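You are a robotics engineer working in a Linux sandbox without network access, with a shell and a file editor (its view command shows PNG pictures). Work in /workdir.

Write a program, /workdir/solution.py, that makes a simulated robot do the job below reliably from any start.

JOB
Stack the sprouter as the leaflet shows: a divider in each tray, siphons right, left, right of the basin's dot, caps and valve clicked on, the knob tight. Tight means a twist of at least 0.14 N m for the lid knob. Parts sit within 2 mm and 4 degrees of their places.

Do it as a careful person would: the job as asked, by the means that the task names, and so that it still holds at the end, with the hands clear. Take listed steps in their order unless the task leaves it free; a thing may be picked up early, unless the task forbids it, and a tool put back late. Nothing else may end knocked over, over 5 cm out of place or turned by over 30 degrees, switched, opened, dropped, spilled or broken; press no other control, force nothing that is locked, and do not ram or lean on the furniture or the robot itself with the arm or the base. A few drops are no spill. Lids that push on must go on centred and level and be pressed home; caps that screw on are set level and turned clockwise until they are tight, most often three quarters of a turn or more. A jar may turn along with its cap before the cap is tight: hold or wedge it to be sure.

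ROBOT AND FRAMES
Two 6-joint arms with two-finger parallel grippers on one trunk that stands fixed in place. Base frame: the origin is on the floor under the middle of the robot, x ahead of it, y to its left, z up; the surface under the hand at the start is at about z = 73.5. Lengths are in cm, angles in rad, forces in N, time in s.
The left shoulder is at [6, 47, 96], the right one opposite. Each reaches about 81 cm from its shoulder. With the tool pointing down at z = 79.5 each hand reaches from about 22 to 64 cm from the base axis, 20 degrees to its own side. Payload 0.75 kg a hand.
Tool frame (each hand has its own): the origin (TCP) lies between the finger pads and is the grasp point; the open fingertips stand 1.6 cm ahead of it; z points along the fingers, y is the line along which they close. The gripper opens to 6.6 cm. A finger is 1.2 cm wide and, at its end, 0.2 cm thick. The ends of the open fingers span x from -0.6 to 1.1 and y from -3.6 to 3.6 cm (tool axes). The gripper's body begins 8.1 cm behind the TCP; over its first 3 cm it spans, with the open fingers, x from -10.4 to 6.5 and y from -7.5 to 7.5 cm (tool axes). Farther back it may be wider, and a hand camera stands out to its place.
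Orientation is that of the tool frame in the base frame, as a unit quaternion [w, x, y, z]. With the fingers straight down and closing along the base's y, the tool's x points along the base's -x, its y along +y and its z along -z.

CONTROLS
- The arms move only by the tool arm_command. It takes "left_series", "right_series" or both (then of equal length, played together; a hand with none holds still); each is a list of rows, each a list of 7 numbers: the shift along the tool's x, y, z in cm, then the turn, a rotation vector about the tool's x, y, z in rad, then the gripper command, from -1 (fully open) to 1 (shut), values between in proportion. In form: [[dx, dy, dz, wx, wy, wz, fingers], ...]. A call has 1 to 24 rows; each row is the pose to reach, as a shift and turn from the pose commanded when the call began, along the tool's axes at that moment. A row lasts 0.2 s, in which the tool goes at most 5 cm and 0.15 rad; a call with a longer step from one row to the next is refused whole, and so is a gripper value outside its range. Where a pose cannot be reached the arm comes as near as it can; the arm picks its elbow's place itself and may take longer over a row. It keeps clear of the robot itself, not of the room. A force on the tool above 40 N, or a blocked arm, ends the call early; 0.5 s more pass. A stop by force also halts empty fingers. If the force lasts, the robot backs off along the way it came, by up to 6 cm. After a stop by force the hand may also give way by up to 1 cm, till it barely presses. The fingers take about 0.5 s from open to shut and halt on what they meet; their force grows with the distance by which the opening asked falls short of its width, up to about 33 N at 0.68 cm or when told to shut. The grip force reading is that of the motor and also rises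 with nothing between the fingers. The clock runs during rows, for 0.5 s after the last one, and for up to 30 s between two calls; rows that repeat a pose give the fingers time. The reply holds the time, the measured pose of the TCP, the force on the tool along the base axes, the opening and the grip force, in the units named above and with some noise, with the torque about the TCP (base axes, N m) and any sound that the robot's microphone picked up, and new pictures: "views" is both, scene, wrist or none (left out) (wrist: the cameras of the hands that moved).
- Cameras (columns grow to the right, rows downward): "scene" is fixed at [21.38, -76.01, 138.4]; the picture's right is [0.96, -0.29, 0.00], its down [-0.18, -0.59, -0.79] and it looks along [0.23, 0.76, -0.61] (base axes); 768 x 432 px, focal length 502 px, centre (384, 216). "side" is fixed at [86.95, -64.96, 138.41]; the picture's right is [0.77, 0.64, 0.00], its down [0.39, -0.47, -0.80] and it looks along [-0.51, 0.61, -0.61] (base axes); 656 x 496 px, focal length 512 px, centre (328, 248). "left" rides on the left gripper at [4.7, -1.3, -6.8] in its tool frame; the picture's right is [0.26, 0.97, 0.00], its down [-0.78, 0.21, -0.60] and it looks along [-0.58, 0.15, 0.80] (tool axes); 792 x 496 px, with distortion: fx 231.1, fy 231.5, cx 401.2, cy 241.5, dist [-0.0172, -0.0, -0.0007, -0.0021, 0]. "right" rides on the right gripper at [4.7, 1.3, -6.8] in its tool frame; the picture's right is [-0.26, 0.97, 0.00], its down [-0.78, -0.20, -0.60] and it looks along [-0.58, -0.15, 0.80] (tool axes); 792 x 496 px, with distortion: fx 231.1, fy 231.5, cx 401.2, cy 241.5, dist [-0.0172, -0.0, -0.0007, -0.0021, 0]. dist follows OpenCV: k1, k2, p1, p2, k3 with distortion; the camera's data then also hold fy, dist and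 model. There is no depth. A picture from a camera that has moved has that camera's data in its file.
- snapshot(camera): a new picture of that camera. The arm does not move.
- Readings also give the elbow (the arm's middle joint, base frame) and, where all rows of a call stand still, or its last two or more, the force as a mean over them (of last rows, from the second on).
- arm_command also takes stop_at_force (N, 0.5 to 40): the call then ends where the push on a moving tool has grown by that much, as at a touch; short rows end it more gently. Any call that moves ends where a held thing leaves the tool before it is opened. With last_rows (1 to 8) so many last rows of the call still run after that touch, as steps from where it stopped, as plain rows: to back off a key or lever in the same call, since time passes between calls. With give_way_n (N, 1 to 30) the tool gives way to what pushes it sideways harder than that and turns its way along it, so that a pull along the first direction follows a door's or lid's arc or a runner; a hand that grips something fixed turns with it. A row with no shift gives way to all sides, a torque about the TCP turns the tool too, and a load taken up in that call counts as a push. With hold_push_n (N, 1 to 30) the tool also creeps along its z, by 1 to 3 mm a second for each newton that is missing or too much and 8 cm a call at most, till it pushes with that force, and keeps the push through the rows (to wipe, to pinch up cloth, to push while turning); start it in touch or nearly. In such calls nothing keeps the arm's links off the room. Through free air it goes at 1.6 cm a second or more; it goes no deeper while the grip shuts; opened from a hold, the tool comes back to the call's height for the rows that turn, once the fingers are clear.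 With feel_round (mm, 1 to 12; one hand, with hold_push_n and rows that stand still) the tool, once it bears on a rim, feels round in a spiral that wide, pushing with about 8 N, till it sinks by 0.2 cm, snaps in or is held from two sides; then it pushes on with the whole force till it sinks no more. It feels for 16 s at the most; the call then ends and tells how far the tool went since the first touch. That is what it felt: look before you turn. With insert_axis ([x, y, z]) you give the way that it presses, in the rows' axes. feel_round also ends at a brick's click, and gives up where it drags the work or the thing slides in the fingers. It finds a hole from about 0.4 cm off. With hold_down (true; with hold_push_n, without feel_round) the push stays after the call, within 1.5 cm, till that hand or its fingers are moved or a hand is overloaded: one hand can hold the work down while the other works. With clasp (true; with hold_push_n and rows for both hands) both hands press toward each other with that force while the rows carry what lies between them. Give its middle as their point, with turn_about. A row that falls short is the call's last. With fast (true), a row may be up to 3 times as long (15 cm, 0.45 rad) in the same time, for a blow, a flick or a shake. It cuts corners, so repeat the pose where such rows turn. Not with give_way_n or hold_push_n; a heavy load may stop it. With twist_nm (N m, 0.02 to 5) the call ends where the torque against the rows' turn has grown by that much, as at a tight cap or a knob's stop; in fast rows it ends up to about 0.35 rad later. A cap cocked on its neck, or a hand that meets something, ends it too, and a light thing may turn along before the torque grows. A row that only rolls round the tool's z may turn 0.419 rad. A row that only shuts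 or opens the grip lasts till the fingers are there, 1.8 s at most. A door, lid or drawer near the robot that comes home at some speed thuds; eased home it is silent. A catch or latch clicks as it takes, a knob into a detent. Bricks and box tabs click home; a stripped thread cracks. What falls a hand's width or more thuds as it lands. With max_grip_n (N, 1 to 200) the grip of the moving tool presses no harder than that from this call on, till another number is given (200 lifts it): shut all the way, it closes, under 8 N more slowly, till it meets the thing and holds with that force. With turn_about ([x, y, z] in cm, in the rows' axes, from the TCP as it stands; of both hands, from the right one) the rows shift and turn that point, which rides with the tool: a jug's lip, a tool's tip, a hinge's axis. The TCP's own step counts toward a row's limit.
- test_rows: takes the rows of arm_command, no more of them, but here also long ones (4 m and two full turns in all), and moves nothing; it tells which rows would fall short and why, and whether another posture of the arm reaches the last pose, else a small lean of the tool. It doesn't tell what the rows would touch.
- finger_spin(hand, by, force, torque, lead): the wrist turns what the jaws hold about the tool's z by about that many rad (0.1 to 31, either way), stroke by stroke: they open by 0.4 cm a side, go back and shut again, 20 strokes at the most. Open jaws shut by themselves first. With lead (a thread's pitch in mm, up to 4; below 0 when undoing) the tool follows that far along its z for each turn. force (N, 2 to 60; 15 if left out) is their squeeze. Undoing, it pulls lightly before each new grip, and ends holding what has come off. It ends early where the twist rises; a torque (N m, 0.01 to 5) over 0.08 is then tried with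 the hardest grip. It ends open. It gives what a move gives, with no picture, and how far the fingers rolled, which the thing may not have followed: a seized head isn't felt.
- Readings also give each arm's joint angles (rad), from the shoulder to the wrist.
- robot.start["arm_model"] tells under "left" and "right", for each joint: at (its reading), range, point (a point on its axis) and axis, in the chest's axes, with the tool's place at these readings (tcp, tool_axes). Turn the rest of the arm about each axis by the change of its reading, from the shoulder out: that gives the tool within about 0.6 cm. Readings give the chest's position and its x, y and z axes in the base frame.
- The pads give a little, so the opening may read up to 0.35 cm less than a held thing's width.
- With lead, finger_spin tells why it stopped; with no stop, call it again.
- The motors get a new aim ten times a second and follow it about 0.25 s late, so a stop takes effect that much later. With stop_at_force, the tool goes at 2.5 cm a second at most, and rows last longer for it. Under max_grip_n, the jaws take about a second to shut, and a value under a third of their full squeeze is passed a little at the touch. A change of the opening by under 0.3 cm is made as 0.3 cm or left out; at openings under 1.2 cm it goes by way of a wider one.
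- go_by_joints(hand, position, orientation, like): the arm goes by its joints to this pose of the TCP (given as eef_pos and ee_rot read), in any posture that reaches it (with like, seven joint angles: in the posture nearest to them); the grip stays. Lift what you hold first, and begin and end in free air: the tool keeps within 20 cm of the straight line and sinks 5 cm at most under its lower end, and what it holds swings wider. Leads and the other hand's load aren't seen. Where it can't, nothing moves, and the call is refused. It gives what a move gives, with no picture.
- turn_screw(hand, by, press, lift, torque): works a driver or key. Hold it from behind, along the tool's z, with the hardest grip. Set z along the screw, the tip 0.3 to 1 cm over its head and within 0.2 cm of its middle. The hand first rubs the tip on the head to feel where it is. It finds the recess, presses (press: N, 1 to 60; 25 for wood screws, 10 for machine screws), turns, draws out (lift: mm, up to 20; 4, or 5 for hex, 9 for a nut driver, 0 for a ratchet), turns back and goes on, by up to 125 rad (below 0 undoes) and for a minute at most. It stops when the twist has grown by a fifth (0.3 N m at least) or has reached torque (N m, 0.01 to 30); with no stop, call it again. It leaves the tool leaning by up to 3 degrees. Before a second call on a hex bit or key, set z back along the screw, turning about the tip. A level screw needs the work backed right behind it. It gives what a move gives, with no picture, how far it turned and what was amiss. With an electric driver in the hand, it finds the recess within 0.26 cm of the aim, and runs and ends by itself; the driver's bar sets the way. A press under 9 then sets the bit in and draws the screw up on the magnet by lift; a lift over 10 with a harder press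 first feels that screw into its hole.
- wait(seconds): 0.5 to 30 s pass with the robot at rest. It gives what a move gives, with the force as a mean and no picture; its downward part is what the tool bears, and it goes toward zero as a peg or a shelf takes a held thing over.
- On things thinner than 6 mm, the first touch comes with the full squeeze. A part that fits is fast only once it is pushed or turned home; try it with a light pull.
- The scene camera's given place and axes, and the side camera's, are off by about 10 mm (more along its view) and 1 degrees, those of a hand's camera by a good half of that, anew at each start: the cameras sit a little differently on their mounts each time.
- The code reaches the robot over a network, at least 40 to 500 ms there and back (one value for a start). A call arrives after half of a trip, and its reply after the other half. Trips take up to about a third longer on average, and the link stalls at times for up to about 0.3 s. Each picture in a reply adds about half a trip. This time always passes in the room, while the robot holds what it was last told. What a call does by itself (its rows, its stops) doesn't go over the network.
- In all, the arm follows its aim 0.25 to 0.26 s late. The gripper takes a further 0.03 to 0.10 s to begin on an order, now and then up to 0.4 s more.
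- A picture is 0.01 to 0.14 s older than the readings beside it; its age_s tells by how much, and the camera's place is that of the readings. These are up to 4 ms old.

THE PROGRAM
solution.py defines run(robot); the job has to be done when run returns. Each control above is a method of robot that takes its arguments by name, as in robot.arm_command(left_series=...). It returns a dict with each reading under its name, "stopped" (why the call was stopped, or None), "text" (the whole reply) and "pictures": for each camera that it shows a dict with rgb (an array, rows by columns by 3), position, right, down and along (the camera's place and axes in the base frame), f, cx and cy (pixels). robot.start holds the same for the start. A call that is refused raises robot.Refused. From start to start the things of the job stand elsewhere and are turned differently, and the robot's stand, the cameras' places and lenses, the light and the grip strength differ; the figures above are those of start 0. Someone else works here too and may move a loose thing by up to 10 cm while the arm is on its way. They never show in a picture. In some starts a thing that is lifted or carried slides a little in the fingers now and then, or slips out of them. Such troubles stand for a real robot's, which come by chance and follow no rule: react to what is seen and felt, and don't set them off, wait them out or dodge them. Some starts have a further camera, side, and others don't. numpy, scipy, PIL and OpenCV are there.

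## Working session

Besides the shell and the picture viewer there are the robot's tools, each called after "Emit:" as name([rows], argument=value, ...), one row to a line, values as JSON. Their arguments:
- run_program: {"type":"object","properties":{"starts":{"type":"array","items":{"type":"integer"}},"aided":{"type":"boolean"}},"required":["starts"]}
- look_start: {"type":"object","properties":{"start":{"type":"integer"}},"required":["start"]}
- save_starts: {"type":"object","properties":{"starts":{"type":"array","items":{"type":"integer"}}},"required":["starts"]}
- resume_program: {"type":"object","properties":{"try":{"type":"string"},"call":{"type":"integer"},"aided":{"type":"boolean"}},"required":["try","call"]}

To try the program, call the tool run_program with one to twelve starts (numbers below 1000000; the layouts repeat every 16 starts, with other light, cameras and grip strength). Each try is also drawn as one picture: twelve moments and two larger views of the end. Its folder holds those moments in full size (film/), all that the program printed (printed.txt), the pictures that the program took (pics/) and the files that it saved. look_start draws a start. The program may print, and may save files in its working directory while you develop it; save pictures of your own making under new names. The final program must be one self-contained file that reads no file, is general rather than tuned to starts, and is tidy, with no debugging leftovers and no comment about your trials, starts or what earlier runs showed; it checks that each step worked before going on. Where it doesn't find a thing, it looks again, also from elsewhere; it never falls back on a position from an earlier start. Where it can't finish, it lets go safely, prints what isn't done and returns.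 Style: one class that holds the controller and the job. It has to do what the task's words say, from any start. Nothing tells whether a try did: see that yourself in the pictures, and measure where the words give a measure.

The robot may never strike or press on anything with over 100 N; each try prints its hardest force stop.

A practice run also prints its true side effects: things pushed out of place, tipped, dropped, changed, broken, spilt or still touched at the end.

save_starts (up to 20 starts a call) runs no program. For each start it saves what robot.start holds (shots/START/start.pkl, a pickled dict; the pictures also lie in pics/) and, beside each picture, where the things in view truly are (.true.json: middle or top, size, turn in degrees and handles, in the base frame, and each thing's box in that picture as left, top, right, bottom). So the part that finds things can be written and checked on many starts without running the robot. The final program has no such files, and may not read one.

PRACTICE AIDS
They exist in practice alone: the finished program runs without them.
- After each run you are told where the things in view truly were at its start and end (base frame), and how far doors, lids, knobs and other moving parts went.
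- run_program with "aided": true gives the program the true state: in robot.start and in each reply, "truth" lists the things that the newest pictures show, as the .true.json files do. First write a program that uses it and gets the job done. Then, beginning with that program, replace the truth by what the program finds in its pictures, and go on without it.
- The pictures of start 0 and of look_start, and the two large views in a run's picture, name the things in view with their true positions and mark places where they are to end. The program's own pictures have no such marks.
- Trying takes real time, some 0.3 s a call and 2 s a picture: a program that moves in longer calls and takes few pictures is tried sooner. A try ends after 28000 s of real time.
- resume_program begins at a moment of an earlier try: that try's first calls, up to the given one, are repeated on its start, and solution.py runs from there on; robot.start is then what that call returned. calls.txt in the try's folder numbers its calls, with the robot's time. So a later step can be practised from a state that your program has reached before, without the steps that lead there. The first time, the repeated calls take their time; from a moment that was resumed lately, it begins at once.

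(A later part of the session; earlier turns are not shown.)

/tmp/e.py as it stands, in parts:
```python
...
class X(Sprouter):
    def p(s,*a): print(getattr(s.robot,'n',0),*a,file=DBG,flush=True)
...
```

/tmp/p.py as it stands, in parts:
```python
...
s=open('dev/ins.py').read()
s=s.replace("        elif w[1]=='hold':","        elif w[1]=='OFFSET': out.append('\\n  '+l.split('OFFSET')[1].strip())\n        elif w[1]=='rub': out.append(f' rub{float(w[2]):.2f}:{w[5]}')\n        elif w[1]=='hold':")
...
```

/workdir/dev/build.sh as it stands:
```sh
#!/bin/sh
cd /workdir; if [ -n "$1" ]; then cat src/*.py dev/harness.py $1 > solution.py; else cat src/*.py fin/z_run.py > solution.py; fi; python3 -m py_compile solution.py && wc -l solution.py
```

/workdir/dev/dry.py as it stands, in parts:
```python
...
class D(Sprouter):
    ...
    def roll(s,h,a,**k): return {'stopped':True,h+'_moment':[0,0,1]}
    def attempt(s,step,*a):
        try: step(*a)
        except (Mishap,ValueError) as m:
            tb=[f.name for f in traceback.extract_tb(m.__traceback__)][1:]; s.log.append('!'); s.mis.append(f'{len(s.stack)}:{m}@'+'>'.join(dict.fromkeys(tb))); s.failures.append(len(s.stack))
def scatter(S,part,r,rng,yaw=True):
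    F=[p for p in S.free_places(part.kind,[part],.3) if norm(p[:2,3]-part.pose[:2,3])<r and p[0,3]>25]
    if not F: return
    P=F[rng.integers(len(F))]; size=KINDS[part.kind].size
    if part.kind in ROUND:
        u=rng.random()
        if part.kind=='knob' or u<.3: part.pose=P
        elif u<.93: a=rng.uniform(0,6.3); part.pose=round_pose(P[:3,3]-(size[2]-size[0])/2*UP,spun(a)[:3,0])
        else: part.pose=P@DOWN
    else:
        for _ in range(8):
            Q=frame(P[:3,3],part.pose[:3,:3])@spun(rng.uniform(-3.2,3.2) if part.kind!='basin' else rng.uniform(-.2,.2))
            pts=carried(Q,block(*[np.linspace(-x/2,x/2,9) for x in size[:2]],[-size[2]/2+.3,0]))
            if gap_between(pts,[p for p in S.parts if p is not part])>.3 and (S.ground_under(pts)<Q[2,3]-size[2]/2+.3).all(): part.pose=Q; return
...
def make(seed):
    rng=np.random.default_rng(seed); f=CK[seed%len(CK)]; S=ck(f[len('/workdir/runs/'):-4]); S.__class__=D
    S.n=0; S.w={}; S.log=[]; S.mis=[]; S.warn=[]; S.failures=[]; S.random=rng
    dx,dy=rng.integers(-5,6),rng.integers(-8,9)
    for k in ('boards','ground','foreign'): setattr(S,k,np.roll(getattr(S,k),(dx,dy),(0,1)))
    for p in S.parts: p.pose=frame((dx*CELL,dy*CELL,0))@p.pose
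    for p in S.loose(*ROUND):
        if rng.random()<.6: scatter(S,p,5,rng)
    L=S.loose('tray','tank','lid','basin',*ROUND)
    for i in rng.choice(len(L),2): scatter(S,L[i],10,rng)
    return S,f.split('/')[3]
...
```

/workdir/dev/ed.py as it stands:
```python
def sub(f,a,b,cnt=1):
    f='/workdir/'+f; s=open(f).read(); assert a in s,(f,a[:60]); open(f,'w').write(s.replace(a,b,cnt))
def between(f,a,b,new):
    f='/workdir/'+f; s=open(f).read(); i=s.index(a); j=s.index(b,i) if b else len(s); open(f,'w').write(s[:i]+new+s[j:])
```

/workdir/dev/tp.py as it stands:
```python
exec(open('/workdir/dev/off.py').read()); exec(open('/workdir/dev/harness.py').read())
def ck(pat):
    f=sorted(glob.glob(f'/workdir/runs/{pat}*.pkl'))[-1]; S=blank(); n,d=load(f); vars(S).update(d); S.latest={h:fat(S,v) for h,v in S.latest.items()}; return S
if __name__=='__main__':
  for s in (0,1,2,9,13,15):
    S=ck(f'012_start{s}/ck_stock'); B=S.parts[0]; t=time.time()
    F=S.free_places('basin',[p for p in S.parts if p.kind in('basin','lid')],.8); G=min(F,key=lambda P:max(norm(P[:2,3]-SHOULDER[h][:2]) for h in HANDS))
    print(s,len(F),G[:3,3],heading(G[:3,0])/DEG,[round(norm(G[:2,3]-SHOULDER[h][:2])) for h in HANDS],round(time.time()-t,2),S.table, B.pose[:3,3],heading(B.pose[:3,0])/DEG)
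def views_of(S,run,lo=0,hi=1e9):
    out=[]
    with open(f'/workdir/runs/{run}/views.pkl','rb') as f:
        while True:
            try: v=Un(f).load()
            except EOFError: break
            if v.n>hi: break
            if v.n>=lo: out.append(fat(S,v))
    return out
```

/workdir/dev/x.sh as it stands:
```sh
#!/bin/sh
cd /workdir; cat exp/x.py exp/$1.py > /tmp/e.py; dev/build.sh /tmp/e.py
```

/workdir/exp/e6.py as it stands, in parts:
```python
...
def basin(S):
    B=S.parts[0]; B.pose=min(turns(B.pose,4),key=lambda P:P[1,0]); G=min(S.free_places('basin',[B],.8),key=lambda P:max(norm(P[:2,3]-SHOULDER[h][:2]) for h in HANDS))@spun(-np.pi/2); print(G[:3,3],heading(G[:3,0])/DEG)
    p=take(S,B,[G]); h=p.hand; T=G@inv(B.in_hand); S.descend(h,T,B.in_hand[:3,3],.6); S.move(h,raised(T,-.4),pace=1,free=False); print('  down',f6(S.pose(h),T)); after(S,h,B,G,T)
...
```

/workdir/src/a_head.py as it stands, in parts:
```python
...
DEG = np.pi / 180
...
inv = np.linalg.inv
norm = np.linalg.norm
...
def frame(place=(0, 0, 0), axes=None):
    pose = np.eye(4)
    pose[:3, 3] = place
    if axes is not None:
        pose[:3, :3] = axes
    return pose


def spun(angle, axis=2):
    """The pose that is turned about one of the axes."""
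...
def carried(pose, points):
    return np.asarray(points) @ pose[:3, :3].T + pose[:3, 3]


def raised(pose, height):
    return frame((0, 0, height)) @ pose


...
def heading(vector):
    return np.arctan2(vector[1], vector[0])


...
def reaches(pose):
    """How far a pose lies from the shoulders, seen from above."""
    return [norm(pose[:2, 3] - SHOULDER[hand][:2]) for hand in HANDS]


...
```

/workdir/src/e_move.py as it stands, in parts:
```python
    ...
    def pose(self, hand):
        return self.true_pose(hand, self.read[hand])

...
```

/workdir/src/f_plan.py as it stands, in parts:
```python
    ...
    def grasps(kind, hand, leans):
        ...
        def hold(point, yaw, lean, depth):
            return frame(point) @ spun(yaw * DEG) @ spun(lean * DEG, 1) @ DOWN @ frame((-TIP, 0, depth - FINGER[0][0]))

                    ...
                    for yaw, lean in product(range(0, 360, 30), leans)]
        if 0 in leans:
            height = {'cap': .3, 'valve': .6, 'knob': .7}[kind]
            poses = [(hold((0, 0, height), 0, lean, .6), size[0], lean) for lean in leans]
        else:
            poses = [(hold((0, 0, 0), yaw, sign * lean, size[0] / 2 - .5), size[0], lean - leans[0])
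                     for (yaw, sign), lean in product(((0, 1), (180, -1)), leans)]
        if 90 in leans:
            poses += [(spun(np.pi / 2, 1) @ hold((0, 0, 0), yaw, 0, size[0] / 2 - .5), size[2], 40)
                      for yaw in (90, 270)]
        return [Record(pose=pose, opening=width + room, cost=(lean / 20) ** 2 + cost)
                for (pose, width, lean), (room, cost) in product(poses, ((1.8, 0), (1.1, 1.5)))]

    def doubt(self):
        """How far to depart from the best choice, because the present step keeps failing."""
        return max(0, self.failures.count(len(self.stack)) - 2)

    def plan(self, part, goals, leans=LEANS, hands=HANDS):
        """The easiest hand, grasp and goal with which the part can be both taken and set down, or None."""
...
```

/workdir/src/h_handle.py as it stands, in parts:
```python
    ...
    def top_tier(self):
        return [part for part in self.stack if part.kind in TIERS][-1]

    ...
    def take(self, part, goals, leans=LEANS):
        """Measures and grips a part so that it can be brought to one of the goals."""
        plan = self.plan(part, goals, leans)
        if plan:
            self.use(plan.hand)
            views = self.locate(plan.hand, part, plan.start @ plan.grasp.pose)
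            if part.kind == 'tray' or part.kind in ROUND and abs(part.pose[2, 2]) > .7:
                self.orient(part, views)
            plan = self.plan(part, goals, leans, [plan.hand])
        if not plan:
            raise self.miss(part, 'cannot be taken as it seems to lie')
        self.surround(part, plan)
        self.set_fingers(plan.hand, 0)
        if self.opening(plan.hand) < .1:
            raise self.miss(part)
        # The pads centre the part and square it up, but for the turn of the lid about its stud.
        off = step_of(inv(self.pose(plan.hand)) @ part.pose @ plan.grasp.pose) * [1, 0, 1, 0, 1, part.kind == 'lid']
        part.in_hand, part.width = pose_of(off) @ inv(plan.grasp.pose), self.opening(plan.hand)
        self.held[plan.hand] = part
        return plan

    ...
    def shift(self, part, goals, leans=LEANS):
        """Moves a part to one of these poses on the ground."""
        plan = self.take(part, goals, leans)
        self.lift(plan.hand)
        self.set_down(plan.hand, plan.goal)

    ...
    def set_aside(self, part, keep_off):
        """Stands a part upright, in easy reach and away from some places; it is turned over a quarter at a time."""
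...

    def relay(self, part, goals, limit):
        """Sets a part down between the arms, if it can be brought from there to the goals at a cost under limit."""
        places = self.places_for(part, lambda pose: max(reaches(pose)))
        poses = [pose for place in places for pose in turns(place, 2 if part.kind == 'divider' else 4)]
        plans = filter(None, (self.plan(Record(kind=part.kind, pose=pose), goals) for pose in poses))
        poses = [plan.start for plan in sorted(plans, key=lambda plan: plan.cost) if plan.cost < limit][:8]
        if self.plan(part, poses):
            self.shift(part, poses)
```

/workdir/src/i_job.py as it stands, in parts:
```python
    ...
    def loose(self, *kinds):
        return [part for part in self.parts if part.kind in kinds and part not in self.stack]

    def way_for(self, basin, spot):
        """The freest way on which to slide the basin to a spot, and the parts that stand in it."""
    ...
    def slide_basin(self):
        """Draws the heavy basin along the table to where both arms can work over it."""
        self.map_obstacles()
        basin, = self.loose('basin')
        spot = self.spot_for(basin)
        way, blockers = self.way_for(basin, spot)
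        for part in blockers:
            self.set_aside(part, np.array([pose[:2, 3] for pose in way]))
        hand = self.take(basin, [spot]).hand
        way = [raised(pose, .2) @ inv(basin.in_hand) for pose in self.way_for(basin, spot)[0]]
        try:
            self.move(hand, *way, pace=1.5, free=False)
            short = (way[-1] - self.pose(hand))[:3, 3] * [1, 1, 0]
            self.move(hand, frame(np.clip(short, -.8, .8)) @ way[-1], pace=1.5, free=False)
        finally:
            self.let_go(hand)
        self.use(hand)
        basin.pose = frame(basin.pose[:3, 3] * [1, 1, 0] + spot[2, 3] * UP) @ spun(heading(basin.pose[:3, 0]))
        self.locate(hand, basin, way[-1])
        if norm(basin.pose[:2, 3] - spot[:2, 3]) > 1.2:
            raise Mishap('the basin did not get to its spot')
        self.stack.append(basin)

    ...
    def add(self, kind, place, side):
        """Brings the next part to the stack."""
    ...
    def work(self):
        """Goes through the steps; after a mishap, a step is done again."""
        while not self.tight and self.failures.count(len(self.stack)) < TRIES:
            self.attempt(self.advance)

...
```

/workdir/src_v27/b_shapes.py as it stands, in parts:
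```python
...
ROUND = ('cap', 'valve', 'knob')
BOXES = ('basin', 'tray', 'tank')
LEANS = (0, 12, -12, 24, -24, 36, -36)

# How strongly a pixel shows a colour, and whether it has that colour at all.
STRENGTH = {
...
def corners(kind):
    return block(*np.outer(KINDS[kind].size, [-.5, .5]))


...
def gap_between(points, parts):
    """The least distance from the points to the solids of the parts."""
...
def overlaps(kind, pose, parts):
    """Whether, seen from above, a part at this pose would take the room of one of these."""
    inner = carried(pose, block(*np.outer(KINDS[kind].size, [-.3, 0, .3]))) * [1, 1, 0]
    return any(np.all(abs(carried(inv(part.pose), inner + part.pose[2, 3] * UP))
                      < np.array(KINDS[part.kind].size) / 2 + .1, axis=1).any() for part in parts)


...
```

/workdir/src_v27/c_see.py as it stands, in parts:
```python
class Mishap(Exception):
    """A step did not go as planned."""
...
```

```bash
cd /workdir && export OMP_NUM_THREADS=1 OPENBLAS_NUM_THREADS=1 && cat > /tmp/ed4.py <<'EOF'
exec(open('/workdir/dev/ed.py').read())
sub('src/i_job.py','''        hand = self.take(basin, [spot]).hand
        way = [raised(pose, .2) @ inv(basin.in_hand) for pose in self.way_for(basin, spot)[0]]
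''','''        # From far out, one grasp may serve for only a part of the way.
        stop = spot if self.plan(basin, [spot]) else way[3]
        hand = self.take(basin, [stop]).hand
        way = [raised(pose, .2) @ inv(basin.in_hand) for pose in self.way_for(basin, stop)[0]]
''')
sub('src/i_job.py',"raise Mishap('the basin did not get to its spot')","raise Mishap('the basin is not yet at its spot')")
EOF
python3 /tmp/ed4.py; python3 dev/dry.py 162,36,44,117 | cut -c1-300; cat > dev/t68.py <<'EOF'
import sys; sys.argv=sys.argv[:1]
exec(open('/workdir/dev/dry.py').read())
for seed,(x,y,yaw) in enumerate([(60,0,-90),(62,2,-100),(61,-3,-70),(58,0,-115),(60,4,-80),(62,-6,-90),(63,8,-95),(59,1,-60)]):
    S,_=make(162+seed*36); B=S.parts[0]; B.pose=frame((x,y,B.pose[2,3]))@spun(yaw*DEG)
    S.parts=[B]+[p for p in S.parts[1:] if not overlaps(p.kind,p.pose,[B])]
    while not S.stack and len(S.failures)<12: S.attempt(S.advance)
    print(x,y,yaw,bool(S.stack),S.log,[m[:40] for m in S.mis[:3]])
EOF
python3 dev/t68.py | cut -c1-260
```

```text
162 028_start57 OK 271 5 21 {'0:the basin is not yet at its spot@advance>slide_basin': 1} 
36 027_start33 OK 313 6 23  
44 027_start44 OK 322 7 24  
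117 027_start48 OK 325 8 24  
60 0 -90 True ['bar36', '!', 'bar0'] ['0:the basin is not yet at its spot@advan']
62 2 -100 True ['lir7', 'bal36', '!', 'bar0'] ['0:the basin is not yet at its spot@advan']
61 -3 -70 True ['bar24', '!', 'bar0'] ['0:the basin is not yet at its spot@advan']
58 0 -115 True ['lir7', 'bar24', '!', 'bar0'] ['0:the basin is not yet at its spot@advan']
60 4 -80 True ['bal24', '!', 'bal0'] ['0:the basin is not yet at its spot@advan']
62 -6 -90 True ['lir7', 'bar24', '!', 'bar0'] ['0:the basin is not yet at its spot@advan']
63 8 -95 True ['bal24', '!', 'bal0'] ['0:the basin is not yet at its spot@advan']
59 1 -60 True ['lir7', 'bal24', '!', 'bal0'] ['0:the basin is not yet at its spot@advan']
```

```bash
cd /workdir && export OMP_NUM_THREADS=1 OPENBLAS_NUM_THREADS=1 && python3 - <<'EOF'
exec(open('/workdir/dev/ed.py').read())
sub('dev/dry.py','''    def attempt(s,step,*a):
''','''    def add(s,*a):
        L=s.loose('tray','tank','lid',*ROUND)
        if s.random.random()<.3 and not any(s.held.values()):
            p=L[s.random.integers(len(L))]
            if not hasattr(p,'moved'): p.moved=1; scatter(s,p,10,s.random)
        super().add(*a)
    def attempt(s,step,*a):
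''')
sub('dev/dry.py','''    for i in rng.choice(len(L),2): scatter(S,L[i],10,rng)''','''    for i in rng.choice(len(L),2,replace=False): scatter(S,L[i],10,rng); L[i].moved=1''')
sub('dev/dry.py',"and p[0,3]>25]","and p[0,3]>24]")
EOF
(timeout 1700 python3 dev/dry.py 400 2000 2 > /tmp/d0.txt & timeout 1700 python3 dev/dry.py 401 2000 2 > /tmp/d1.txt; wait); cat /tmp/d0.txt /tmp/d1.txt | awk '{c[$3]++} END{for(k in c) print k,c[k]}'; cat /tmp/d0.txt /tmp/d1.txt | grep "FAIL\|{\|lim" | cut -c1-420
```

```text
Still running in the background as job /tmp/bash_jobs.1000/692d9c108c4e (pid 30563).
```

```bash
cat /tmp/bash_jobs.1000/692d9c108c4e/stdout | head -50; head -c 600 /tmp/bash_jobs.1000/692d9c108c4e/stderr
```

```text
OK 551
FAIL 3
524 028_start60 OK 291 13 26 {'5:the valve cannot be taken as it seems to lie@advance>add>lay_out>set_aside>shift>take': 5} ['1view:valve', '1view:valve']
848 028_start60 OK 513 14 46 {'10:the valve is not upright@advance>add>lay_out>set_aside': 4} ['1view:valve', '1view:valve']
854 029_start65 FAIL 123 6 val0 val45 bal0 ! ! ! ! ! ! car0 car41 ! ! ! ! ! ! {'1:the cap cannot be taken as it seems to lie@advance>add>lay_out>set_aside>shift>take': 12} 
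639 029_start66 FAIL 264 19 bal12 car0 car45 trl0 car1 car45 dir12 trl12 car41 car0 dir12 trl6 car0 dir13 tal0 var0 ! ! ! ! ! ! ! ! ! ! ! ! {'12:the lid cannot be taken as it seems to lie@advance>add>take': 12} 
789 029_start81 OK 307 7 25 {'1:the cap cannot be taken as it seems to lie@advance>add>lay_out>set_aside>shift>take': 4} 
917 028_start56 FAIL 71 4 bal0 ! ! ! ! ! ! ! ! ! ! ! ! {'1:the cap cannot be taken as it seems to lie@advance>add>lay_out>set_aside>shift>take': 12} 
```

```bash
cd /workdir && export OMP_NUM_THREADS=1 OPENBLAS_NUM_THREADS=1 && cat > dev/t69.py <<'EOF'
import sys; B=sys.argv[1:]; sys.argv=sys.argv[:1]
exec(open('/workdir/dev/dry.py').read())
for seed in map(int,B[0].split(',')):
    S,_=make(seed); old=S.miss
    def miss(part,t=''):
        if 'seen' not in vars(part):
            part.seen=1; print(seed,part.kind,t,part.pose[:3,3].round(1),part.pose[:3,2].round(2),'reach',np.round(reaches(part.pose)),'ends',S.ends, 'alone',bool(S.plan(part,[part.pose])) )
            for p in S.parts:
                if p is not part and norm(p.pose[:2,3]-part.pose[:2,3])<14 and (p not in S.stack or p is S.top_tier()): print('    ',p.kind,p in S.stack,p.pose[:3,3].round(1),round(heading(p.pose[:3,0])/DEG))
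        return old(part,t)
    S.miss=miss; S.work()
EOF
python3 dev/t69.py 854,639,917,789,524
```

```text
854 cap cannot be taken as it seems to lie [40.  -6.  75.4] [0.29 0.96 0.  ] reach [63. 53.] ends [-54.4  73.6] alone False
     lid False [47.6 -7.1 76.2] 18
     cap False [37.9 -4.1 75.5] 0
     cap False [ 37.6 -14.1  75.6] 0
     knob False [ 32.1 -14.4  75.9] 0
639 lid cannot be taken as it seems to lie [64.8 -8.4 75.1] [0.02 0.12 0.99] reach [81. 70.] ends [-70.  68.] alone False
917 cap cannot be taken as it seems to lie [ 52.8 -10.   75.1] [ 0.59 -0.81  0.  ] reach [74. 60.] ends [-59.6  73.6] alone False
     lid False [61.7 -8.8 75.9] 20
     cap False [49.6 -9.2 75.1] 0
789 cap cannot be taken as it seems to lie [ 36.8 -19.6  75.3] [-0.54 -0.84  0.  ] reach [73. 41.] ends [-54.8  73.6] alone False
     cap False [ 40.8 -19.6  75.3] 180
     cap False [ 38.4 -13.2  75.5] 0
     valve False [ 35.2 -16.4  75.5] 0
     knob False [ 34.1 -19.6  75.8] 0
524 valve cannot be taken as it seems to lie [ 32.8 -62.8  74.9] [ 0.  0. -1.] reach [113.  31.] ends [-64.8  72.4] alone False
```

```bash
cd /workdir && export OMP_NUM_THREADS=1 OPENBLAS_NUM_THREADS=1 && cat > /tmp/ed5.py <<'EOF'
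exec(open('/workdir/dev/ed.py').read())
sub('src/h_handle.py','''        if not plan:
            raise self.miss(part, 'cannot be taken as it seems to lie')
''','''        if not plan:
            if part.sought:
                self.make_room(part)
            raise self.miss(part, 'cannot be taken as it seems to lie')
''')
sub('src/h_handle.py','''    def relay(self, part, goals, limit):''','''    def make_room(self, part):
        """Sets aside the closest neighbour of a part that can itself be taken."""
        def distance(other):
            return gap_between(carried(part.pose, corners(part.kind)), [other])

        part.sought = False
        for other in sorted(self.loose('tray', 'tank', 'lid', *ROUND), key=distance):
            leans = LEANS if other.pose[2, 2] > .7 else (90, 70, 110) if other.pose[2, 2] > -.7 else (180,)
            if other is not part and distance(other) < 4 and self.plan(other, [other.pose], leans):
                self.set_aside(other, np.array([kept.pose[:2, 3] for kept in [part, *self.stack[:1]]]))
                return

    def relay(self, part, goals, limit):''')
sub('src/h_handle.py','''        if self.plan(part, poses):
            self.shift(part, poses)''','''        if self.plan(part, poses, FAR_LEANS):
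            self.shift(part, poses, FAR_LEANS)''')
sub('src/b_shapes.py','''LEANS = (0, 12, -12, 24, -24, 36, -36)
''','''LEANS = (0, 12, -12, 24, -24, 36, -36)
FAR_LEANS = (*LEANS, 48, -48)
''')
EOF
python3 /tmp/ed5.py; python3 dev/dry.py 854,639,917,789,524,848 | cut -c1-400
```

```text
854 029_start65 OK 295 7 23 {'1:the cap cannot be taken as it seems to lie@advance>add>lay_out>set_aside>shift>take': 2} 
639 029_start66 OK 293 11 24 {'12:the lid cannot be taken as it seems to lie@advance>add>take': 3} 
917 028_start56 FAIL 108 4 bal0 ! car0 car45 ! lir23 ! ! ! ! ! ! ! ! ! ! {'1:the cap cannot be taken as it seems to lie@advance>add>lay_out>set_aside>shift>take': 12} 
789 029_start81 OK 339 7 27 {'1:the cap cannot be taken as it seems to lie@advance>add>lay_out>set_aside>shift>take': 3} 
524 028_start60 OK 291 10 26 {'5:the valve cannot be taken as it seems to lie@advance>add>lay_out>set_aside>shift>take': 5} ['1view:valve', '1view:valve']
848 028_start60 OK 513 14 46 {'10:the valve is not upright@advance>add>lay_out>set_aside': 4} ['1view:valve', '1view:valve']
```

```bash
cd /workdir && export OMP_NUM_THREADS=1 OPENBLAS_NUM_THREADS=1 && cat > /tmp/ed6.py <<'EOF'
exec(open('/workdir/dev/ed.py').read())
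sub('src/f_plan.py','''            poses += [(spun(np.pi / 2, 1) @ hold((0, 0, 0), yaw, 0, size[0] / 2 - .5), size[2], 40)
                      for yaw in (90, 270)]''','''            poses += [(spun(np.pi / 2, 1) @ hold((0, 0, 0), yaw, lean, size[0] / 2 - .5), size[2], 40 + abs(lean))
                      for yaw, lean in product((90, 270), (0, 25, -25))]''')
EOF
python3 /tmp/ed6.py; python3 dev/dry.py 917,854,789 | cut -c1-400; awk 'length>120' src/*.py; cp -r src src_v29
```

```text
917 028_start56 OK 300 6 22  
854 029_start65 OK 274 6 20  
789 029_start81 OK 324 6 24  
```

```bash
cd /workdir && dev/x.sh e11
```

```text
1875 solution.py
```

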